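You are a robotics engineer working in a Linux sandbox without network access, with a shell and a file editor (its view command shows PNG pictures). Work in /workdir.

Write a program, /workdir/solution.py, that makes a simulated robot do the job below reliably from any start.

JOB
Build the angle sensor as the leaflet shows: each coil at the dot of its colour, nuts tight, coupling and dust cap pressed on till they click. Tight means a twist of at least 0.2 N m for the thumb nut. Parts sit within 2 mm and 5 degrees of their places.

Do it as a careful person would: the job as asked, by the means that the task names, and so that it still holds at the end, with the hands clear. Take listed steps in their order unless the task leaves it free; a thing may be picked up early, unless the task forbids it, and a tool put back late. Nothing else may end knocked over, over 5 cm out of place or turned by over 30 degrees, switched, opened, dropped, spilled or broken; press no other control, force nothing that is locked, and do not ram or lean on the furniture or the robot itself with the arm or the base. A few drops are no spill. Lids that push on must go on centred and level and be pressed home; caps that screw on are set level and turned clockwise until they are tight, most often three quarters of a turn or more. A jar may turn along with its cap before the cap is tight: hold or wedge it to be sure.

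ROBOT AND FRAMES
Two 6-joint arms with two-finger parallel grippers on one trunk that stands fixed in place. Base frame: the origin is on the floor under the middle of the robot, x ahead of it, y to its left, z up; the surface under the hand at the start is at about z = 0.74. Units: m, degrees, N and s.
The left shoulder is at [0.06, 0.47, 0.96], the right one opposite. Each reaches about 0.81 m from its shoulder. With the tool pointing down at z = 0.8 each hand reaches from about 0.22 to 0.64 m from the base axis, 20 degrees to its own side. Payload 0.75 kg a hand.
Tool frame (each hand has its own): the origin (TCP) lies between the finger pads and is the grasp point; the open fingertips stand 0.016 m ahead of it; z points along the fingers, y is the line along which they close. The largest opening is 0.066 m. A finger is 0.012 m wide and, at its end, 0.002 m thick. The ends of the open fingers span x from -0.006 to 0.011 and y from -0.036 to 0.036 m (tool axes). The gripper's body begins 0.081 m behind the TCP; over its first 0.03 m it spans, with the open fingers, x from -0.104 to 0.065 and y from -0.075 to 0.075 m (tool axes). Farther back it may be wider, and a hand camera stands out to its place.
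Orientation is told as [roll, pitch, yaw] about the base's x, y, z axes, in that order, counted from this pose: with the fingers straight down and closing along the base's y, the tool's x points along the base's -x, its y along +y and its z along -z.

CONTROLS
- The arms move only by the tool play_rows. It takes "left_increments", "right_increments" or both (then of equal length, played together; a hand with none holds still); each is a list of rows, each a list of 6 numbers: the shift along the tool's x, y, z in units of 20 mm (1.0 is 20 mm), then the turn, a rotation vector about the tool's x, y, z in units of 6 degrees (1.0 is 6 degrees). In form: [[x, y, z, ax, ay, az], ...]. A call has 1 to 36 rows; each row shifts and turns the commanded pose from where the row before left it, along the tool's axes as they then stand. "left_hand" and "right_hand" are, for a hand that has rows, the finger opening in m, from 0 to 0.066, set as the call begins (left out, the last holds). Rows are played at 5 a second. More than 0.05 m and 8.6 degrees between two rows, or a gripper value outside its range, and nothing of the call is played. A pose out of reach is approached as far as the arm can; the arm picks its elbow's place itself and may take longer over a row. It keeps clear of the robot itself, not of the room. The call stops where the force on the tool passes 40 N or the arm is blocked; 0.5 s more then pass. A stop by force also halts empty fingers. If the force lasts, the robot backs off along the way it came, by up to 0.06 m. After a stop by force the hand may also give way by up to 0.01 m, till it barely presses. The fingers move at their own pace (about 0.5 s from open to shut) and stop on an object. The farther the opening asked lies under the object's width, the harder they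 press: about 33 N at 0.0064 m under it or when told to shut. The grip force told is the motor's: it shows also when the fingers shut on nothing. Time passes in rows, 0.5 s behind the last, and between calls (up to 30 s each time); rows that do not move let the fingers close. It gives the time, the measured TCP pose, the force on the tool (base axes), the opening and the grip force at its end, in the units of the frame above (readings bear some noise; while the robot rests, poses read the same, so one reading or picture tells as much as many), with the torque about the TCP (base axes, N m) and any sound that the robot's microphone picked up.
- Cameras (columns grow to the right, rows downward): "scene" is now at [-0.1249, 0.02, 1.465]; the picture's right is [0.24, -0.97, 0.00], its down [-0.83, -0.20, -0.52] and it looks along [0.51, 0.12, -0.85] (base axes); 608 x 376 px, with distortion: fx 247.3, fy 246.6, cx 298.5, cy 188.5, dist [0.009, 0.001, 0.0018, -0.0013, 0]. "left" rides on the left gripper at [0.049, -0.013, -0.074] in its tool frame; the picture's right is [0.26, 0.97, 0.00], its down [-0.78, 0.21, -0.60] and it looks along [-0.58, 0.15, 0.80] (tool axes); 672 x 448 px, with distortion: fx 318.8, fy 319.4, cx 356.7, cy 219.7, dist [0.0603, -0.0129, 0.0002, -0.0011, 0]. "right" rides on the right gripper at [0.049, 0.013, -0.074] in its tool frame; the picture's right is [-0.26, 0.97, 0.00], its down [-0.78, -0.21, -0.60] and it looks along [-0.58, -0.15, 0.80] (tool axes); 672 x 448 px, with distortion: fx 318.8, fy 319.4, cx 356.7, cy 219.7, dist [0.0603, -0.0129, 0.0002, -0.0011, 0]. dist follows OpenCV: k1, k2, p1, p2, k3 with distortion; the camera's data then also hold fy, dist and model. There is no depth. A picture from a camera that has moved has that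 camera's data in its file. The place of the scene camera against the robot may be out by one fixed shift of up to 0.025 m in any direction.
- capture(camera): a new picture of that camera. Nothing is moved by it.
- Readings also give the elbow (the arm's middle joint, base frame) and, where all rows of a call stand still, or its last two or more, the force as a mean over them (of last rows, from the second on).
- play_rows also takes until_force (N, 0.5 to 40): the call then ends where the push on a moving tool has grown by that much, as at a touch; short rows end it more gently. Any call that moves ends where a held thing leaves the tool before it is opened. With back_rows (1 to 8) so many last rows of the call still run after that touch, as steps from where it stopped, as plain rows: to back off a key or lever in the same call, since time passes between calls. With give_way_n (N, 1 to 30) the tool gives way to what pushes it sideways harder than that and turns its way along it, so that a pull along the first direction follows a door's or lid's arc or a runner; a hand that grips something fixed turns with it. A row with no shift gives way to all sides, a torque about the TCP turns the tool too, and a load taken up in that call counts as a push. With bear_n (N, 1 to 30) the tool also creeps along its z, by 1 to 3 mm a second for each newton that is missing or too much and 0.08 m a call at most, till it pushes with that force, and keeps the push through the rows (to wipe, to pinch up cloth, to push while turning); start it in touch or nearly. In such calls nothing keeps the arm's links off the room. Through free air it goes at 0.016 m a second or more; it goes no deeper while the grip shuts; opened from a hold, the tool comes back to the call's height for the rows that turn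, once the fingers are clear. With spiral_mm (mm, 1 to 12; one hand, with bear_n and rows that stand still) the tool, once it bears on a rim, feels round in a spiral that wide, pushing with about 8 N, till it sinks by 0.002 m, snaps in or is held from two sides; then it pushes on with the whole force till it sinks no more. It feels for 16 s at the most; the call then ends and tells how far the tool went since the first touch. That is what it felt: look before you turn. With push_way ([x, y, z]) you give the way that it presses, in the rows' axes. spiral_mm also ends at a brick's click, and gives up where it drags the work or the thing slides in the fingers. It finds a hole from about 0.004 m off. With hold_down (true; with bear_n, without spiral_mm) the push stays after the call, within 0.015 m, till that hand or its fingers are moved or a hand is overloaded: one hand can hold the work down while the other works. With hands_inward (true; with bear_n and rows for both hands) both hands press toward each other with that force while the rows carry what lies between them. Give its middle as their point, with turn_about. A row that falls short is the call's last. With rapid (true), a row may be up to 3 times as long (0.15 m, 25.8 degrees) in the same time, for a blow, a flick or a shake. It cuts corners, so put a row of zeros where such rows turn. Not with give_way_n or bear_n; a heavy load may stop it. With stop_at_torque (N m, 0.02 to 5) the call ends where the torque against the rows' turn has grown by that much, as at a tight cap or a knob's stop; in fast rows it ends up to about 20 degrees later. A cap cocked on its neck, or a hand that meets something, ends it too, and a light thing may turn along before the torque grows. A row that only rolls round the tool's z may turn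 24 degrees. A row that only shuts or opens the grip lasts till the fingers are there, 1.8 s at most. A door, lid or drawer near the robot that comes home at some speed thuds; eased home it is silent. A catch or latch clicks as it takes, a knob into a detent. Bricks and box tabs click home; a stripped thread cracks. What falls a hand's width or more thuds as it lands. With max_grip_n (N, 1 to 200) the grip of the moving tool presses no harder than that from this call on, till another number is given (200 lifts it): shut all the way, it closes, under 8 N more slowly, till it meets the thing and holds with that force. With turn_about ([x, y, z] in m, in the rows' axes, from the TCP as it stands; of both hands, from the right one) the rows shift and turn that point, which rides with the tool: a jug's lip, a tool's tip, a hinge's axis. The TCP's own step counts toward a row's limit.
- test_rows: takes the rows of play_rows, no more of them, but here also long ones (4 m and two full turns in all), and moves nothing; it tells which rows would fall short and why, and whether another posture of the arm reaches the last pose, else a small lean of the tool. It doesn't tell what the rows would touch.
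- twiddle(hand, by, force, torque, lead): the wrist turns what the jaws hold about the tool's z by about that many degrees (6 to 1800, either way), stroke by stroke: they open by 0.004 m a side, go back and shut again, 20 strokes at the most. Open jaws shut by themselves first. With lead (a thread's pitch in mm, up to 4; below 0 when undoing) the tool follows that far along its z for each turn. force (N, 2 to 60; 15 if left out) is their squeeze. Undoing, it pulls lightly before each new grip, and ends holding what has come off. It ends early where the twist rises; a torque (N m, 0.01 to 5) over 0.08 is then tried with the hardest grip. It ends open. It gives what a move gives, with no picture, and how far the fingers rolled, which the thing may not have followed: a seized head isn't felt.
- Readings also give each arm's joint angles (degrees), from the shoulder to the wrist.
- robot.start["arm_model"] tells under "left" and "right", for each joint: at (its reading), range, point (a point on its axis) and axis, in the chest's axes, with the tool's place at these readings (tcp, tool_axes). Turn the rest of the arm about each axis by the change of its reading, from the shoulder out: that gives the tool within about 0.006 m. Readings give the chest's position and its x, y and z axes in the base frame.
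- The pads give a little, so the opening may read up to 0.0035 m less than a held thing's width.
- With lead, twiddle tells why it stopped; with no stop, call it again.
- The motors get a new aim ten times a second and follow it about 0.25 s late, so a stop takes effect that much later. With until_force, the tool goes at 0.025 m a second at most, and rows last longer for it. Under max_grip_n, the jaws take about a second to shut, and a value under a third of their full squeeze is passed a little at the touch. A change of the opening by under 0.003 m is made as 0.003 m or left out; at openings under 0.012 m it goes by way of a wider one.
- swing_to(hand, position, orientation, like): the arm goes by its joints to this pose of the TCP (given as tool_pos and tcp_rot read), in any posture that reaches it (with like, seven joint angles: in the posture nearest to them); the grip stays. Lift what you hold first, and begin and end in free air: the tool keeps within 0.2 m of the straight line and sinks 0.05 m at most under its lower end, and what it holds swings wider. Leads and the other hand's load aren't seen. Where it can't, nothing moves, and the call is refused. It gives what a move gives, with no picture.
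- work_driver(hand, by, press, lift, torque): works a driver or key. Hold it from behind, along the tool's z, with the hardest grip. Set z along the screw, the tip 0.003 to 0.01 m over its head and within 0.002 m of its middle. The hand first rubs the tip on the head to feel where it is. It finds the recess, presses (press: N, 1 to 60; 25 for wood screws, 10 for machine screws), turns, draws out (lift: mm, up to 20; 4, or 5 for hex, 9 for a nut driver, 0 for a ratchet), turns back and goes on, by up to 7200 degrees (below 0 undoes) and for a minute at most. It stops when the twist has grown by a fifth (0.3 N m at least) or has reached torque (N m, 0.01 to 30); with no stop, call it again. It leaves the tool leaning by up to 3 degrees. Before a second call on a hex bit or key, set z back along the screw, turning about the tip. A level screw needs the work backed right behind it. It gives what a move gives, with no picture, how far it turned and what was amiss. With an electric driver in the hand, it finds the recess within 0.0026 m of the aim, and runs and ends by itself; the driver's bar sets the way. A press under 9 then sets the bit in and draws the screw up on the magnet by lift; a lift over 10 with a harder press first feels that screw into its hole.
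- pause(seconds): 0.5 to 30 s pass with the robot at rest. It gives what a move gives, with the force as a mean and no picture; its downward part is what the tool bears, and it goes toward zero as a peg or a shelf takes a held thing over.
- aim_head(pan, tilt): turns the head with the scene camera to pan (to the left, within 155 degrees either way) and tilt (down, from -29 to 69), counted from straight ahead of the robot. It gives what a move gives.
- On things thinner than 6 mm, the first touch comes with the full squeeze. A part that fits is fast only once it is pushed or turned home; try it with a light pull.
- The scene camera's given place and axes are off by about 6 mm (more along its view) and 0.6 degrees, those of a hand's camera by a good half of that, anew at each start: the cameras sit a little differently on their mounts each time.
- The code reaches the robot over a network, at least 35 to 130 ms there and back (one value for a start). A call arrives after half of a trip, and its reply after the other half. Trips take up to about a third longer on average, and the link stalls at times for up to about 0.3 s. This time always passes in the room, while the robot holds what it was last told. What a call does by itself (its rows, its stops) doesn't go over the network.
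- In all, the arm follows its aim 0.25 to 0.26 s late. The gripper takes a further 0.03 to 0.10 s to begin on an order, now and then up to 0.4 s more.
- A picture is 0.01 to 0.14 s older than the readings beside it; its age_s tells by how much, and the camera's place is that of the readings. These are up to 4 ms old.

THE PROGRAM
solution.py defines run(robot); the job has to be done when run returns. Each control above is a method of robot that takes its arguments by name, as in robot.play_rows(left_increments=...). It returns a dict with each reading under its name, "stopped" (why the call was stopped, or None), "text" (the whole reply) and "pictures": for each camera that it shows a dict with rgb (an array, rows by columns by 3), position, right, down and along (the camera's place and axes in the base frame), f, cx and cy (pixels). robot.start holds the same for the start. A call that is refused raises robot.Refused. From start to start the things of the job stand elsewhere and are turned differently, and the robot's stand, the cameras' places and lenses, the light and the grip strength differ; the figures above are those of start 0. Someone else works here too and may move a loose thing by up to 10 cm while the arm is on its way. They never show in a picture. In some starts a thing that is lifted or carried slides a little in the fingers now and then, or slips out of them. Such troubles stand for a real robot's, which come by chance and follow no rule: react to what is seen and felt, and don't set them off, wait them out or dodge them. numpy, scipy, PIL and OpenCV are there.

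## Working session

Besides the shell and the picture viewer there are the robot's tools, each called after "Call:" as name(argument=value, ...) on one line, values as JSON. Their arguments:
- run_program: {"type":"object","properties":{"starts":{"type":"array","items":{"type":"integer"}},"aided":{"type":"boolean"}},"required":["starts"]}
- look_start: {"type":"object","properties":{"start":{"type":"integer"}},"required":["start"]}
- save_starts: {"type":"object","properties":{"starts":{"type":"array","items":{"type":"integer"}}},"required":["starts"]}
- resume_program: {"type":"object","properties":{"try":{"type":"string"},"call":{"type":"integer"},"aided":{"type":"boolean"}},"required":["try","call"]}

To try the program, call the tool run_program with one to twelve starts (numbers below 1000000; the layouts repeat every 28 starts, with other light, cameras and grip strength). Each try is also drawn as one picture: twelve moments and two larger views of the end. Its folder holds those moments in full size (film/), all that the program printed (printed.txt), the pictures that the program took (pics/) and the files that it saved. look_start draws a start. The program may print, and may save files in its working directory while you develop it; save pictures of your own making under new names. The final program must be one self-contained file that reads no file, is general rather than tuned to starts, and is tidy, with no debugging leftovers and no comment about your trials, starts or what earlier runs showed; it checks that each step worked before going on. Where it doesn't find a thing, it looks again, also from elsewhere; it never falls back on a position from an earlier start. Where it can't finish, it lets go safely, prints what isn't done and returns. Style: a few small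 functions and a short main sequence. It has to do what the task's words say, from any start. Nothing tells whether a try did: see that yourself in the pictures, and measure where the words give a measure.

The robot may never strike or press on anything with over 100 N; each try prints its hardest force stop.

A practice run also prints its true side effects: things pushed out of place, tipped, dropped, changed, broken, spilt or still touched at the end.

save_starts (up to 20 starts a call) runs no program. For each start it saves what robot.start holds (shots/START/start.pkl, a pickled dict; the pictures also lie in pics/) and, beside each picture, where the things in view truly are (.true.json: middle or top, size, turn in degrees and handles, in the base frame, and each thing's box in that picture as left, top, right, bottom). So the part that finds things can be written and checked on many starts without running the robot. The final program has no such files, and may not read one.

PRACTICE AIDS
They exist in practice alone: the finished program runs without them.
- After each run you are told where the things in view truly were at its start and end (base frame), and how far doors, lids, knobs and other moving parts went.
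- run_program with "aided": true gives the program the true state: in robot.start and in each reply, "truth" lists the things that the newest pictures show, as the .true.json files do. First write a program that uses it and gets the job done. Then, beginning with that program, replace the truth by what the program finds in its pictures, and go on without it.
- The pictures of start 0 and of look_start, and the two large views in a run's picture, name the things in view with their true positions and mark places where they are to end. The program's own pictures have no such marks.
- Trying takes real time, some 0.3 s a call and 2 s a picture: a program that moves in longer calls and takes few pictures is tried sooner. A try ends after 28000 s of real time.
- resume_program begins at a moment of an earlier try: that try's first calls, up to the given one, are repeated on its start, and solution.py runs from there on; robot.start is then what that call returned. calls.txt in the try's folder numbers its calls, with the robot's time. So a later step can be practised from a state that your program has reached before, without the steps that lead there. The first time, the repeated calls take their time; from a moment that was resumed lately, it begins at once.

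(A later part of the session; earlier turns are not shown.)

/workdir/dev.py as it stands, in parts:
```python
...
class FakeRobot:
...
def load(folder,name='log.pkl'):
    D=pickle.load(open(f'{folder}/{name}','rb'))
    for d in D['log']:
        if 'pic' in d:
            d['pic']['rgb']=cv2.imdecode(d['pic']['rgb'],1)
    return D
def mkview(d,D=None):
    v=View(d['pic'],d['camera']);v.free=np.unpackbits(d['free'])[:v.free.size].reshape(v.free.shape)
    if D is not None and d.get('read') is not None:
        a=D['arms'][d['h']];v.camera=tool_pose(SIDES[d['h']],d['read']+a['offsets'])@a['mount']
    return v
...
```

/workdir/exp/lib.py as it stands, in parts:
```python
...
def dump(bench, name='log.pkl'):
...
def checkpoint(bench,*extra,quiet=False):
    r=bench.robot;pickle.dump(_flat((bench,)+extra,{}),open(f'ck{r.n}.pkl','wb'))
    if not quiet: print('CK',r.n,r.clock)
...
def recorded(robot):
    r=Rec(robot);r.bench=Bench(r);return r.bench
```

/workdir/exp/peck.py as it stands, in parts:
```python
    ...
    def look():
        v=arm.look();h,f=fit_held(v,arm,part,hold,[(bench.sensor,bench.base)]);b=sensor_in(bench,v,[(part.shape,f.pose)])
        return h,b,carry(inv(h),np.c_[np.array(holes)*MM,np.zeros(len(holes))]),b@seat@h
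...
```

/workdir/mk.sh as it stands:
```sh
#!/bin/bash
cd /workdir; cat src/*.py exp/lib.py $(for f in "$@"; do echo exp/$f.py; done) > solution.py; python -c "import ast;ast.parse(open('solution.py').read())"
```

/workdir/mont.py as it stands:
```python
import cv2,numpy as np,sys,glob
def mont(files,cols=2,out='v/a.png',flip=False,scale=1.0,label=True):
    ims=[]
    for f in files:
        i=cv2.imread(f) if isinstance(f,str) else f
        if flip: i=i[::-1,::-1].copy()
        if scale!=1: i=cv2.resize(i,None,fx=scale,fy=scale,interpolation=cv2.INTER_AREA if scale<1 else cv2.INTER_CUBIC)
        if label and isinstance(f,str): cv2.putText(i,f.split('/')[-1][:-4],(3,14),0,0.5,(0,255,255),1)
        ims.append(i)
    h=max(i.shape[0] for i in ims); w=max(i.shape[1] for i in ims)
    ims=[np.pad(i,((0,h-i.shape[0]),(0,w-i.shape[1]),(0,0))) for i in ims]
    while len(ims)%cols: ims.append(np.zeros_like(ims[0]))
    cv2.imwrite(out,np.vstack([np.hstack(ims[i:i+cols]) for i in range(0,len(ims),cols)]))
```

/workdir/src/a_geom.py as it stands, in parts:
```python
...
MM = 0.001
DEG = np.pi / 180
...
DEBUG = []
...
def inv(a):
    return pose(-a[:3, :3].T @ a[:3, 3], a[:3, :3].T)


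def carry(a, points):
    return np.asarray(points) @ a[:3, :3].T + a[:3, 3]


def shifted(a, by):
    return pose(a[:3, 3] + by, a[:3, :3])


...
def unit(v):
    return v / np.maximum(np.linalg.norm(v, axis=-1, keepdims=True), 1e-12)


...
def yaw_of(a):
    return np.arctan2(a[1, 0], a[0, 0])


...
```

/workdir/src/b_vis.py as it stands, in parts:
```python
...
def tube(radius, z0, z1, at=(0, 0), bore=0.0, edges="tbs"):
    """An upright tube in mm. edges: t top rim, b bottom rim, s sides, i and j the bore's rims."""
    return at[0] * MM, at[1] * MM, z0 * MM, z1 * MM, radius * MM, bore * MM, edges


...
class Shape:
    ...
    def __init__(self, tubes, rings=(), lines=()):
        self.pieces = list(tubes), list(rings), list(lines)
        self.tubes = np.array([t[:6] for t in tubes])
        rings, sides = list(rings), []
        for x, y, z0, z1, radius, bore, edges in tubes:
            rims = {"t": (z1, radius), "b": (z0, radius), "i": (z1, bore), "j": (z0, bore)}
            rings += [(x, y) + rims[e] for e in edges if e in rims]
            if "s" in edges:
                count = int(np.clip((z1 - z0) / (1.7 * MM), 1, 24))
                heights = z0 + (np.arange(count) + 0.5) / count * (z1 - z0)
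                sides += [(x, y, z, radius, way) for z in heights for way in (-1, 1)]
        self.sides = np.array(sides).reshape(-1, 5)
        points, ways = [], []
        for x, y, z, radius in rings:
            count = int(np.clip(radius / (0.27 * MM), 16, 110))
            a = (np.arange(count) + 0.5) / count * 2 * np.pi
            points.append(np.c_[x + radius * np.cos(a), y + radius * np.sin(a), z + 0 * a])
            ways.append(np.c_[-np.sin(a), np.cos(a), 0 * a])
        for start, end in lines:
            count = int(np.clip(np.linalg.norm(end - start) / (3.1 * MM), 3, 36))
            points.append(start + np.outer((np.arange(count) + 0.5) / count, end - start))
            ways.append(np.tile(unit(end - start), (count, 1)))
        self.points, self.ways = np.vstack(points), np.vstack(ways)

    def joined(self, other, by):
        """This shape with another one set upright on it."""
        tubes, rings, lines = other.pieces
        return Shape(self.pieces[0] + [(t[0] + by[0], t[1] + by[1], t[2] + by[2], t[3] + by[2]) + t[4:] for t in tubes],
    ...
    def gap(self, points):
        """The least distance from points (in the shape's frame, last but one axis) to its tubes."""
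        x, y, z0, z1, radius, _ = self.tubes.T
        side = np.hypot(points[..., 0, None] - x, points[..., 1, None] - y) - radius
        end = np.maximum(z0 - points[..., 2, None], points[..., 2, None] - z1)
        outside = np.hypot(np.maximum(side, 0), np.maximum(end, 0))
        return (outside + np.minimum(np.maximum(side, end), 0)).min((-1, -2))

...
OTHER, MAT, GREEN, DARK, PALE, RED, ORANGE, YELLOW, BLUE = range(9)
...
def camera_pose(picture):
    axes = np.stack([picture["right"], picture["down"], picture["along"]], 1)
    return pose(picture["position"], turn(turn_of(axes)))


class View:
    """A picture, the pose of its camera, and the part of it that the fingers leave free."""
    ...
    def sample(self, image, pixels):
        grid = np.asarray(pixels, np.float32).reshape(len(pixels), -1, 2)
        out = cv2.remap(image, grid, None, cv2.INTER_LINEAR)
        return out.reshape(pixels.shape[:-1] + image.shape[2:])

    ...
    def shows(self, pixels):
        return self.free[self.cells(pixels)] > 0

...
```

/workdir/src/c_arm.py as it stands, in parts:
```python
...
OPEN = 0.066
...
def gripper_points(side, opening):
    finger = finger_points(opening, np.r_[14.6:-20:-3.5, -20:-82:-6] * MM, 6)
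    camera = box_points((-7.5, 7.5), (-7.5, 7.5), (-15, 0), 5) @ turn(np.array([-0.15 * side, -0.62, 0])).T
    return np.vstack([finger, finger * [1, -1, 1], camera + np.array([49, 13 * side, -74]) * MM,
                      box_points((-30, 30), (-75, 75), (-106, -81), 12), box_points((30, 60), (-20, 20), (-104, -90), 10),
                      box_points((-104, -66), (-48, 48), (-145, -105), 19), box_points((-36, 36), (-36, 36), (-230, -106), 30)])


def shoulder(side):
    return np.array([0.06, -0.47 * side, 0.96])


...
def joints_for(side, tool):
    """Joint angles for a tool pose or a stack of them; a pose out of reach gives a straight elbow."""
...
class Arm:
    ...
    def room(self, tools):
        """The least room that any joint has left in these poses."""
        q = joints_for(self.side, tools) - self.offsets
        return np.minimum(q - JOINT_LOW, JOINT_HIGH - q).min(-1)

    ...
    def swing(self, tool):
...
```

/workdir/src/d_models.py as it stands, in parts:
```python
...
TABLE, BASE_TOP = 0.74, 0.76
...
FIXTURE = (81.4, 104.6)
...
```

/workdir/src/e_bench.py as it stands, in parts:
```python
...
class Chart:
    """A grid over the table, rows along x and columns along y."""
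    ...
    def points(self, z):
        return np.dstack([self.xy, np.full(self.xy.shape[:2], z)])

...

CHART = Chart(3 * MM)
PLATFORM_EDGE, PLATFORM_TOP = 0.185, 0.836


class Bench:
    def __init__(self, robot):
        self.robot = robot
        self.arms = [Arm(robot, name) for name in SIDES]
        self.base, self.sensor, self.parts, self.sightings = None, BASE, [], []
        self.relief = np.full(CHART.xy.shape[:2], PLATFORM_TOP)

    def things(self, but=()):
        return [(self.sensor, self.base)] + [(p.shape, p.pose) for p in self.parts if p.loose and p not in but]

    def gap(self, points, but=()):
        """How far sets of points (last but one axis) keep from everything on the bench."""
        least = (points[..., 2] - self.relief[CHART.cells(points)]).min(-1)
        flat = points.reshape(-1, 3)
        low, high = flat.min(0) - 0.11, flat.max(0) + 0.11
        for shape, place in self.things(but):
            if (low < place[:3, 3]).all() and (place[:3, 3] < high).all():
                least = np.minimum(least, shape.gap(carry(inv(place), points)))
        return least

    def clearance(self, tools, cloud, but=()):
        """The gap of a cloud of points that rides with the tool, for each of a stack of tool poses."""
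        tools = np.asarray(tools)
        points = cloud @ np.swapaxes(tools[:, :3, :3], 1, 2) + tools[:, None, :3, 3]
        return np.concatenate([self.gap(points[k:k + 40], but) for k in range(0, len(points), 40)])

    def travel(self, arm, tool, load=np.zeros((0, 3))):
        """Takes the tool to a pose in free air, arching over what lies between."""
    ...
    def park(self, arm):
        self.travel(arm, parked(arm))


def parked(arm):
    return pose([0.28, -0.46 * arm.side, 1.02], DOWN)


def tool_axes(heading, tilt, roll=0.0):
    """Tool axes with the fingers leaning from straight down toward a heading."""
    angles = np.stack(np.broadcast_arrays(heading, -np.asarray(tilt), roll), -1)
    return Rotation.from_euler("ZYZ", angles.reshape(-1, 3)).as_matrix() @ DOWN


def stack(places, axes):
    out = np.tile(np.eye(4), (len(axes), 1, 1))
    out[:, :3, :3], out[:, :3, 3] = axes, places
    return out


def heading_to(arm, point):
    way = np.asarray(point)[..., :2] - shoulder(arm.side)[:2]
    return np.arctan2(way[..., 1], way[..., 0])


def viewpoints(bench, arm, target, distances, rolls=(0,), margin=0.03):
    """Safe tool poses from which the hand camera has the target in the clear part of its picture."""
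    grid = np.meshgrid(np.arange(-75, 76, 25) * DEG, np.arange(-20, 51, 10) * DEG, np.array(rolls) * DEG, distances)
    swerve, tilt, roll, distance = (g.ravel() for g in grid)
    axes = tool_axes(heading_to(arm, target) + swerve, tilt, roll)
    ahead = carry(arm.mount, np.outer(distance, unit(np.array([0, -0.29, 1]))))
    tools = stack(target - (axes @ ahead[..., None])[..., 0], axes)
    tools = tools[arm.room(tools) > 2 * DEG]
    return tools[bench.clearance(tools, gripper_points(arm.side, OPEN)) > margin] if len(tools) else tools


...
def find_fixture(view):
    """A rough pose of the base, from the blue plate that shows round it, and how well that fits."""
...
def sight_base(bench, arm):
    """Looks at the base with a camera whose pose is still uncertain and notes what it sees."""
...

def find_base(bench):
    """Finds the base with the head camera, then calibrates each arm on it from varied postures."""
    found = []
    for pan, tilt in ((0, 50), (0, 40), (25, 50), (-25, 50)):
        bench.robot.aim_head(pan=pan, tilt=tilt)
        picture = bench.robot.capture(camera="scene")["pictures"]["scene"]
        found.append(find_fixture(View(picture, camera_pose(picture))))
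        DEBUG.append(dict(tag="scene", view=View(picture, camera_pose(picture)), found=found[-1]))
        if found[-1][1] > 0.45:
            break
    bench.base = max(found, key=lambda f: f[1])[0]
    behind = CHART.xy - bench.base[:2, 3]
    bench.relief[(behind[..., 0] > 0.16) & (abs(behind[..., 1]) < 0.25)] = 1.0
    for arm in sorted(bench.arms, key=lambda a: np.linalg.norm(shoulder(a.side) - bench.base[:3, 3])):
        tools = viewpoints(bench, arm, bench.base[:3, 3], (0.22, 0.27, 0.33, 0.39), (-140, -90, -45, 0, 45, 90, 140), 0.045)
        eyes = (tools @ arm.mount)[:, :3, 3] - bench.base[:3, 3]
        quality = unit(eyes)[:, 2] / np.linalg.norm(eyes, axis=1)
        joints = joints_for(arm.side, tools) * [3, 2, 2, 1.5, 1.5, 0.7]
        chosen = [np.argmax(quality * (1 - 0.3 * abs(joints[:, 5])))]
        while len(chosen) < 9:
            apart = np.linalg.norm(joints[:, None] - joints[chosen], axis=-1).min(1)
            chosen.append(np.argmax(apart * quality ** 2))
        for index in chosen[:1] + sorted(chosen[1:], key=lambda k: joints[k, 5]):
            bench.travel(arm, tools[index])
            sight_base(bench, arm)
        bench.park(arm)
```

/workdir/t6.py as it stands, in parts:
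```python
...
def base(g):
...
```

View /workdir/v/a.png

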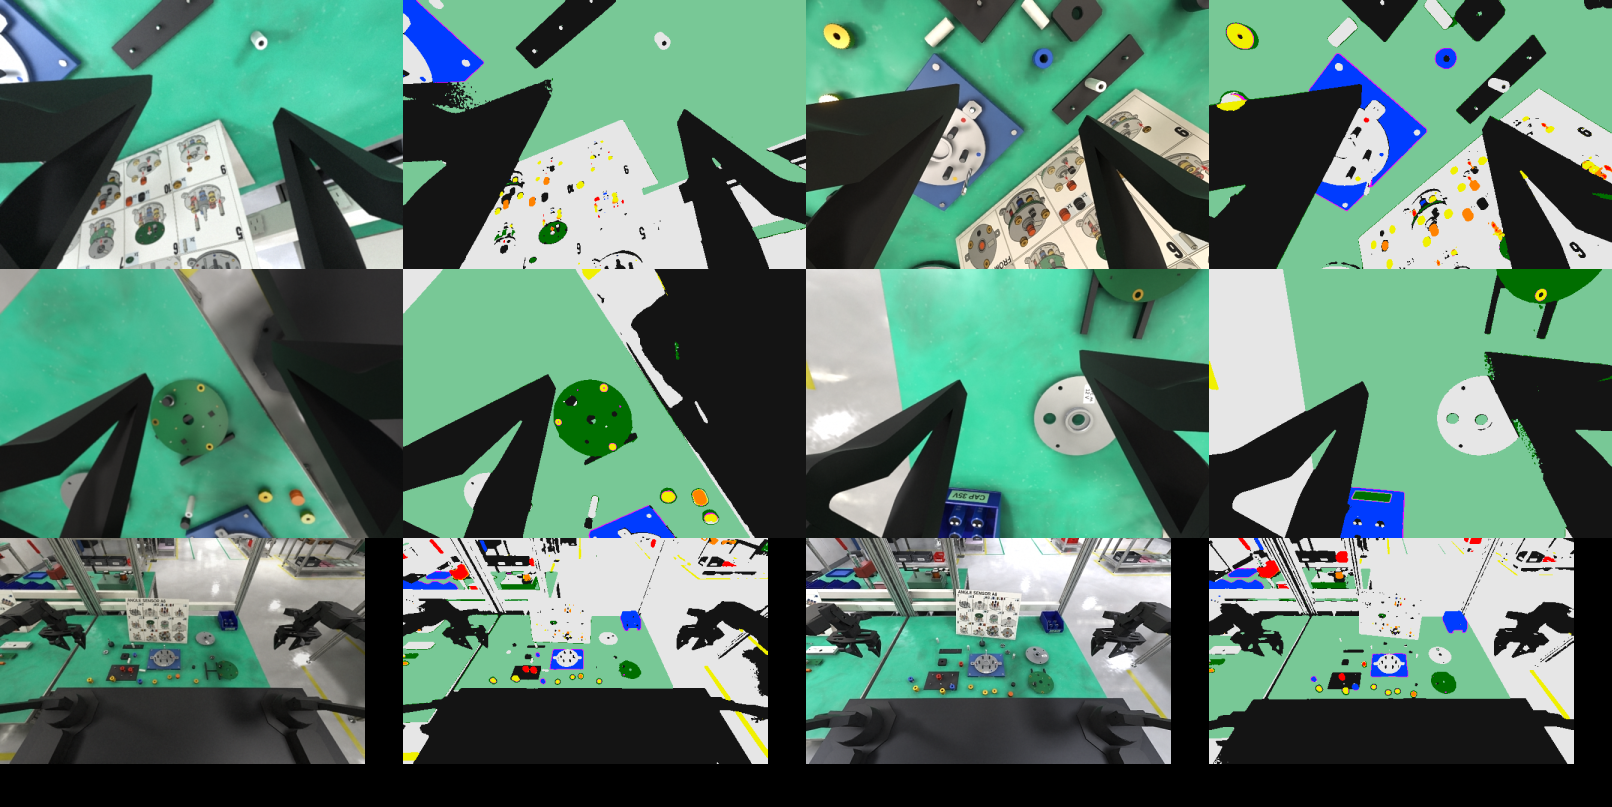

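```bash
cd /workdir && python - <<'E'
s=open('src/e_bench.py').read()
s=s.replace('''CHART = Chart(3 * MM)
PLATFORM_EDGE, PLATFORM_TOP = 0.185, 0.836
''','''CHART = Chart(3 * MM)
PLATFORM_EDGE, PLATFORM_TOP = 0.185, 0.836


def disc(diameter):
    """A round kernel for masks on the chart."""
    size = int(diameter / CHART.pitch / 2) * 2 + 1
    return cv2.getStructuringElement(cv2.MORPH_ELLIPSE, (size, size))


def opened(mask, diameter):
    return cv2.morphologyEx(mask.astype(np.uint8), cv2.MORPH_OPEN, disc(diameter)) > 0


def grown(mask, by):
    return cv2.dilate(mask.astype(np.uint8), disc(2 * by)) > 0


def on_fixture(bench, points, margin=0.0):
    return (abs(carry(inv(bench.base), points)[..., :2]) < np.array(FIXTURE) * MM + margin).all(-1)


def skyline(bench, covered, least_size):
    """Heights to keep above where something large covers the mat behind the work, as the leaning leaflet does."""
    solid = opened(covered & (CHART.xy[..., 0] > bench.base[0, 3]) & ~on_fixture(bench, CHART.points(TABLE), 0.015), 0.03)
    _, labels = cv2.connectedComponents(solid.astype(np.uint8))
    tall = grown(np.isin(labels, labels[opened(solid, least_size)]), 0.012)
    return TABLE + tall * np.minimum(0.05 + 1.6 * np.cumsum(tall, 0) * CHART.pitch, 0.28)
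''')
old=s[s.index("    def gap(self, points, but=()):"):s.index("    def clearance(self")]
s=s.replace(old,'''    def gap(self, points, but=(), within=0.05):
        """How far sets of points (last but one axis) keep from everything on the bench, up to within."""
        flat = points.reshape(-1, 3)
        gaps = np.minimum(flat[:, 2] - self.relief[CHART.cells(flat)], within)
        low = np.flatnonzero(flat[:, 2] < BASE_TOP + 0.09 + within)
        for shape, place in self.things(but):
            away = flat[low] - carry(place, shape.middle)
            near = low[np.einsum("ij,ij->i", away, away) < (shape.size + within) ** 2]
            if len(near):
                gaps[near] = np.minimum(gaps[near], shape.gap(carry(inv(place), flat[near])))
        return gaps.reshape(points.shape[:-1]).min(-1)

''')
s=s.replace('''    def clearance(self, tools, cloud, but=()):''','''    def clearance(self, tools, cloud, but=(), within=0.05):''')
s=s.replace("self.gap(points[k:k + 40], but) for k in range(0, len(points), 40)","self.gap(points[k:k + 40], but, within) for k in range(0, len(points), 40)")
s=s.replace("> margin] if len(tools) else tools","> margin] if len(tools) else tools")
old=s[s.index("def find_base(bench):"):]
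s=s.replace(old,'''def overview(bench):
    """Finds the base roughly with the head camera, and what stands tall behind it."""
    found = []
    for pan, tilt in ((0, 50), (0, 40), (25, 50), (-25, 50)):
        bench.robot.aim_head(pan=pan, tilt=tilt)
        picture = bench.robot.capture(camera="scene")["pictures"]["scene"]
        view = View(picture, camera_pose(picture))
        found.append(find_fixture(view) + (view,))
        DEBUG.append(dict(tag="scene", view=view, found=found[-1][:2]))
        if found[-1][1] > 0.45:
            break
    bench.base, _, view = max(found, key=lambda f: f[1])
    bench.relief = np.maximum(PLATFORM_TOP, skyline(bench, view.colours(CHART.points(TABLE)) != MAT, 0.17))
    return view


def calibrate_arm(bench, arm):
    """Sights the base from postures that differ as much as they can."""
    tools = viewpoints(bench, arm, bench.base[:3, 3], (0.22, 0.27, 0.33, 0.39), (-140, -90, -45, 0, 45, 90, 140), 0.045)
    eyes = (tools @ arm.mount)[:, :3, 3] - bench.base[:3, 3]
    quality = unit(eyes)[:, 2] / np.linalg.norm(eyes, axis=1)
    joints = joints_for(arm.side, tools) * [3, 2, 2, 1.5, 1.5, 0.7]
    chosen = [np.argmax(quality * (1 - 0.3 * abs(joints[:, 5])))]
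    while len(chosen) < 9:
        apart = np.linalg.norm(joints[:, None] - joints[chosen], axis=-1).min(1)
        chosen.append(np.argmax(apart * quality ** 2))
    for index in chosen[:1] + sorted(chosen[1:], key=lambda k: joints[k, 5]):
        bench.travel(arm, tools[index])
        sight_base(bench, arm)
    bench.park(arm)


def find_base(bench):
    """Finds the base and calibrates both arms on it; returns the head camera's view, set right by the base."""
    for arm in bench.arms:
        arm.swing(parked(arm))
    view = overview(bench)
    rough = bench.base
    for arm in sorted(bench.arms, key=lambda a: np.linalg.norm(shoulder(a.side) - rough[:3, 3])):
        calibrate_arm(bench, arm)
    view.camera = shifted(view.camera, bench.base[:3, 3] - rough[:3, 3])
    bench.relief = np.maximum(PLATFORM_TOP, skyline(bench, view.colours(CHART.points(TABLE)) != MAT, 0.17))
    return view
''')
s=s.replace('''gripper_points(arm.side, OPEN)) > margin]''','''gripper_points(arm.side, OPEN)[::3]) > margin]''')
open('src/e_bench.py','w').write(s)
s=open('src/b_vis.py').read()
s=s.replace('''        self.points, self.ways = np.vstack(points), np.vstack(ways)
''','''        self.points, self.ways = np.vstack(points), np.vstack(ways)
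        x, y, z0, z1, radius, _ = self.tubes.T
        self.middle = np.array([0, 0, (z0.min() + z1.max()) / 2])
        self.size = np.hypot(np.hypot(x, y) + radius, np.maximum(z1 - self.middle[2], self.middle[2] - z0)).max()
''')
s=s.replace('''"""The least distance from points (in the shape's frame, last but one axis) to its tubes."""''','''"""The distance from each point, given in the shape's frame, to the nearest tube."""''')
s=s.replace("return (outside + np.minimum(np.maximum(side, end), 0)).min((-1, -2))","return (outside + np.minimum(np.maximum(side, end), 0)).min(-1)")
open('src/b_vis.py','w').write(s)
E
cat > src/f_survey.py <<'E'


# ---------------------------------------------------------------- looking over the table

WORK_AREA = Chart(25 * MM, (0.2, 0.78), (-0.55, 0.62)).points(TABLE + 0.01).reshape(-1, 3)


def well_seen(arm, tools, points):
    """For each tool pose, which points the hand camera would show steeply and from near enough."""
    seen = []
    for camera in tools @ arm.mount:
        rays = points - camera[:3, 3]
        pixels = arm.lens.pixels(points, camera)
        clear = arm.lens.shows(pixels[:, None] + [(25, 25), (-25, 25), (0, -25)]).all(1)
        seen.append(clear & (np.linalg.norm(rays, axis=1) < 0.42) & (unit(rays)[:, 2] < -0.68))
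    return seen


def survey_poses(bench, points, wanted):
    """Arms and tool poses that between them show each point as often as is wanted."""
    options, covers = [], []
    for arm in bench.arms:
        grid = np.meshgrid(np.arange(-30, 91, 10) * DEG, np.arange(0.25, 0.7, 0.06), [0.95, 1.0], np.array([-15, 0, 15]) * DEG,
                           np.array([-30, 0, 30]) * DEG)
        heading, out, z, tilt, swerve = (g.ravel() for g in grid)
        heading = heading * arm.side
        places = shoulder(arm.side) * [1, 1, 0] + np.c_[out * np.cos(heading), out * np.sin(heading), z]
        tools = stack(places, tool_axes(heading + swerve, tilt))
        tools = tools[(arm.room(tools) > 2 * DEG) & (places[:, 0] > 0.22) & (places[:, 1] * arm.side < 0.1)]
        tools = tools[bench.clearance(tools, gripper_points(arm.side, OPEN)[::5]) > 0.04]
        options += [(arm, tool) for tool in tools]
        covers += well_seen(arm, tools, points)
    covers, eyes = np.array(covers, float), np.array([(tool @ arm.mount)[:3, 3] for arm, tool in options])
    wanted, chosen = np.array(wanted, float), []
    while (covers @ wanted).max() > min(4, len(points) / 2):
        best = np.argmax(covers @ wanted)
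        chosen.append(options[best])
        wanted = np.maximum(wanted - covers[best], 0)
        covers[np.linalg.norm(eyes - eyes[best], axis=1) < 0.05] = 0
    return sorted(chosen, key=lambda o: (o[0].side, heading_to(o[0], o[1][:3, 3]) * o[0].side))


def survey(bench, points, wanted):
    """Pictures from the hand cameras that show the points."""
    views = []
    for arm, tool in survey_poses(bench, points, wanted):
        bench.make_way(arm)
        bench.travel(arm, tool)
        views.append(arm.look())
        DEBUG.append(dict(tag="survey", h=arm.name, view=views[-1], w=arm.width))
    return views


def survey_table(bench, head_view):
    """Looks at all of the table once, and twice where the head camera shows more than the mat."""
    colours = head_view.colours(CHART.points(TABLE))
    on_table = grown(cv2.morphologyEx((colours == MAT).astype(np.uint8), cv2.MORPH_CLOSE, disc(0.24)), 0.06)
    cells = CHART.cells(WORK_AREA)
    keep = on_table[cells] & (bench.relief[cells] < 0.9)
    return survey(bench, WORK_AREA[keep], 1 + grown(colours != MAT, 0.015)[cells][keep])
E
python - <<'E'
s=open('/workdir/src/e_bench.py').read()
s=s.replace('''        self.travel(arm, parked(arm))
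''','''        if np.linalg.norm(arm.tool[:3, 3] - parked(arm)[:3, 3]) > 0.03:
            self.travel(arm, parked(arm))

    def make_way(self, arm):
        for other in self.arms:
            if other is not arm:
                self.park(other)
''')
open('/workdir/src/e_bench.py','w').write(s)
E
cat > t33.py <<'E'
from dev import *
ims=[]
for n in(0,3,6,15,21,22):
    D=load(f'runs/010_start{n}');d=[d for d in D['log'] if d['tag']=='scene'][0];view=mkview(d)
    bench=Bench(FakeRobot(n));bench.base=D['base'];view.camera=shifted(view.camera,bench.base[:3,3]-d['found'][0][:3,3])
    for a in bench.arms: a.offsets,a.mount=D['arms'][a.name]['offsets'],D['arms'][a.name]['mount']
    bench.relief=np.maximum(PLATFORM_TOP,skyline(bench,view.colours(CHART.points(TABLE))!=MAT,.17))
    survey=lambda b,p,w:(p,w,survey_poses(b,p,w));t=time.time();p,w,o=survey_table(bench,view);print(n,len(o),time.time()-t)
    im=view.sample(view.rgb,view.pixels(CHART.points(TABLE)))[...,::-1].copy();im[...,2]=np.where(bench.relief>.84,(bench.relief-.74)*900,im[...,2])
    c=sum(well_seen(a,T[None],p)[0].astype(int) for a,T in o)
    for q,k,ww in zip(p,c,w): cv2.circle(im,tuple(int(x) for x in CHART.cells(q)[::-1]),1,(0,0,255) if k==0 else (0,255,255) if k<ww else (255,0,0),-1)
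    ims.append(im[::-1,::-1].copy())
mont(ims,3)
E
python t33.py
```

```text
Traceback (most recent call last):
  File "/workdir/t33.py", line 8, in <module>
    survey=lambda b,p,w:(p,w,survey_poses(b,p,w));t=time.time();p,w,o=survey_table(bench,view);print(n,len(o),time.time()-t)
                                                                      ~~~~~~~~~~~~^^^^^^^^^^^^
  File "/workdir/src/f_survey.py", line 60, in survey_table
    return survey(bench, WORK_AREA[keep], 1 + grown(colours != MAT, 0.015)[cells][keep])
  File "/workdir/src/f_survey.py", line 47, in survey
    bench.make_way(arm)
    ~~~~~~~~~~~~~~^^^^^
  File "/workdir/src/e_bench.py", line 106, in make_way
    self.park(other)
    ~~~~~~~~~^^^^^^^
  File "/workdir/src/e_bench.py", line 101, in park
    self.travel(arm, parked(arm))
    ~~~~~~~~~~~^^^^^^^^^^^^^^^^^^
  File "/workdir/src/e_bench.py", line 96, in travel
    arm.follow(best[1])
    ~~~~~~~~~~^^^^^^^^^
  File "/workdir/src/c_arm.py", line 143, in follow
    return self.play([row for tool in tools for row in self.rows_to(self.aim(tool))], **options)
           ~~~~~~~~~^^^^^^^^^^^^^^^^^^^^^^^^^^^^^^^^^^^^^^^^^^^^^^^^^^^^^^^^^^^^^^^^^^^^^^^^^^^^
  File "/workdir/src/c_arm.py", line 137, in play
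    self.take(self.robot.play_rows(**{self.name + "_increments": rows[first:first + 36]}, **options))
              ^^^^^^^^^^^^^^^^^^^^
AttributeError: 'FakeRobot' object has no attribute 'play_rows'
```

View /workdir/v/a.png

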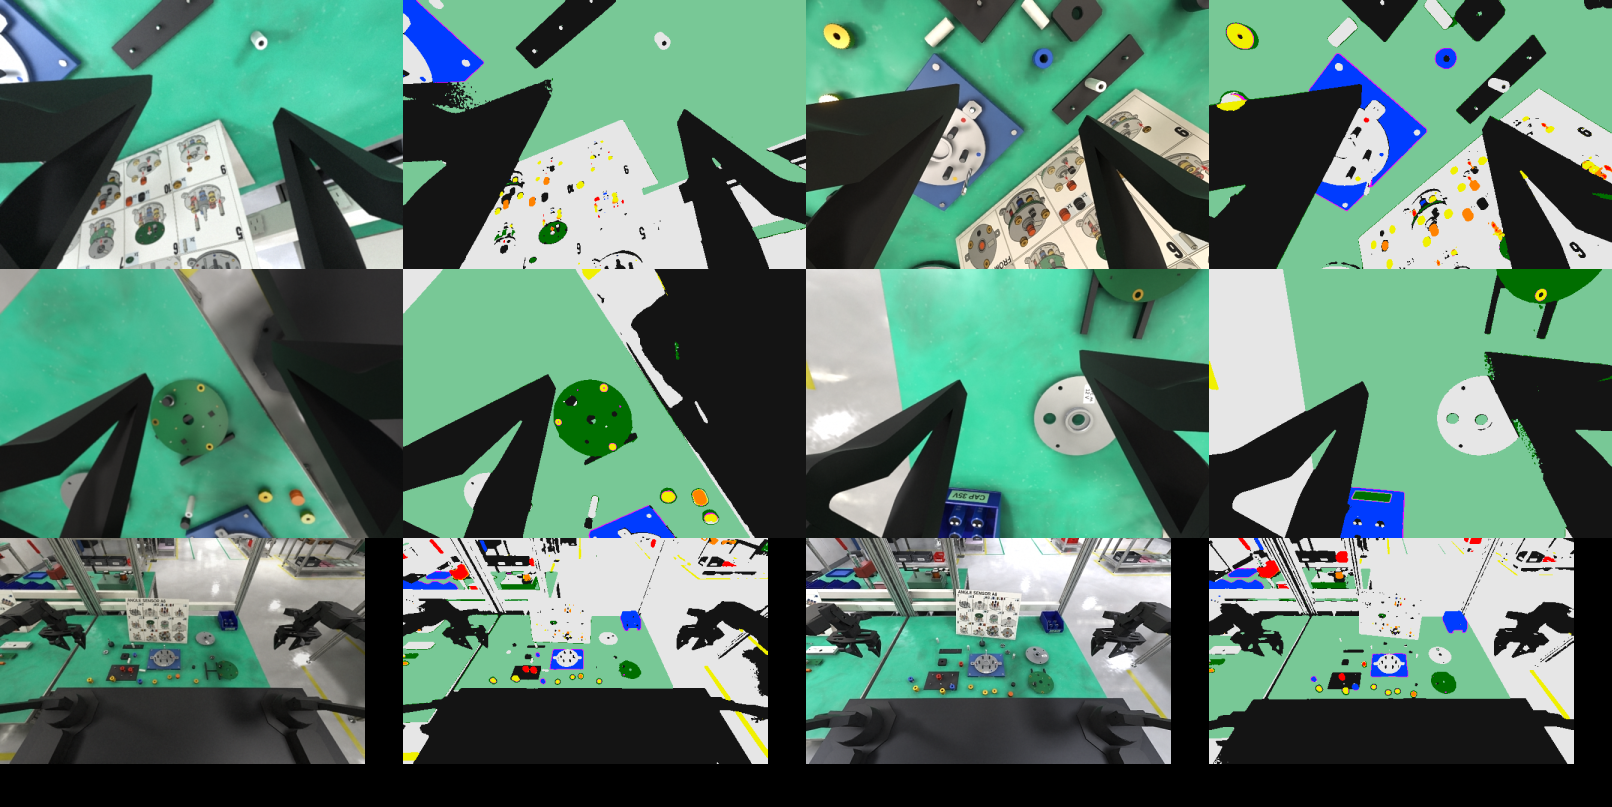

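```bash
cd /workdir && sed -i 's/^    survey=lambda/    import dev;dev.survey=lambda/' t33.py && python t33.py && python -c "
import cv2;i=cv2.imread('v/a.png');cv2.imwrite('v/a.png',i)"
```

```text
0 23 0.5035464763641357
3 22 0.4836719036102295
6 22 0.4781012535095215
15 24 0.4699723720550537
21 23 0.44157934188842773
22 25 0.4866154193878174
```

View /workdir/v/a.png

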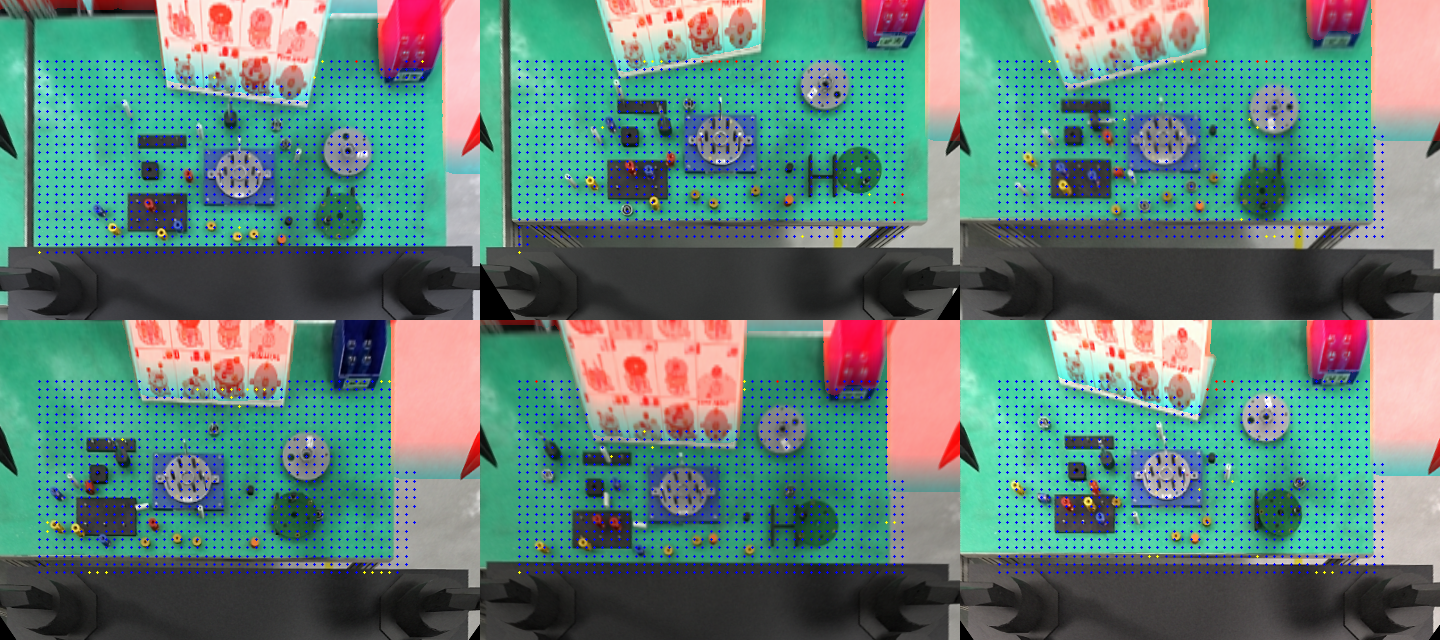

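```bash
cd /workdir && cat > exp/e17.py <<'E'
def run(robot):
    bench=recorded(robot)
    try:
        head=find_base(bench)
        print(np.round(sorted([d['fit'].score for d in DEBUG if d['tag']=='base'])[:3],2),bench.base[:2,3].round(4),round(yaw_of(bench.base)/DEG,2))
        DEBUG.append(dict(tag='head',view=head))
        survey_table(bench,head)
        for a in bench.arms: bench.park(a)
        checkpoint(bench)
    finally: dump(bench)
E
./mk.sh e17
```

```text
(no output)
```

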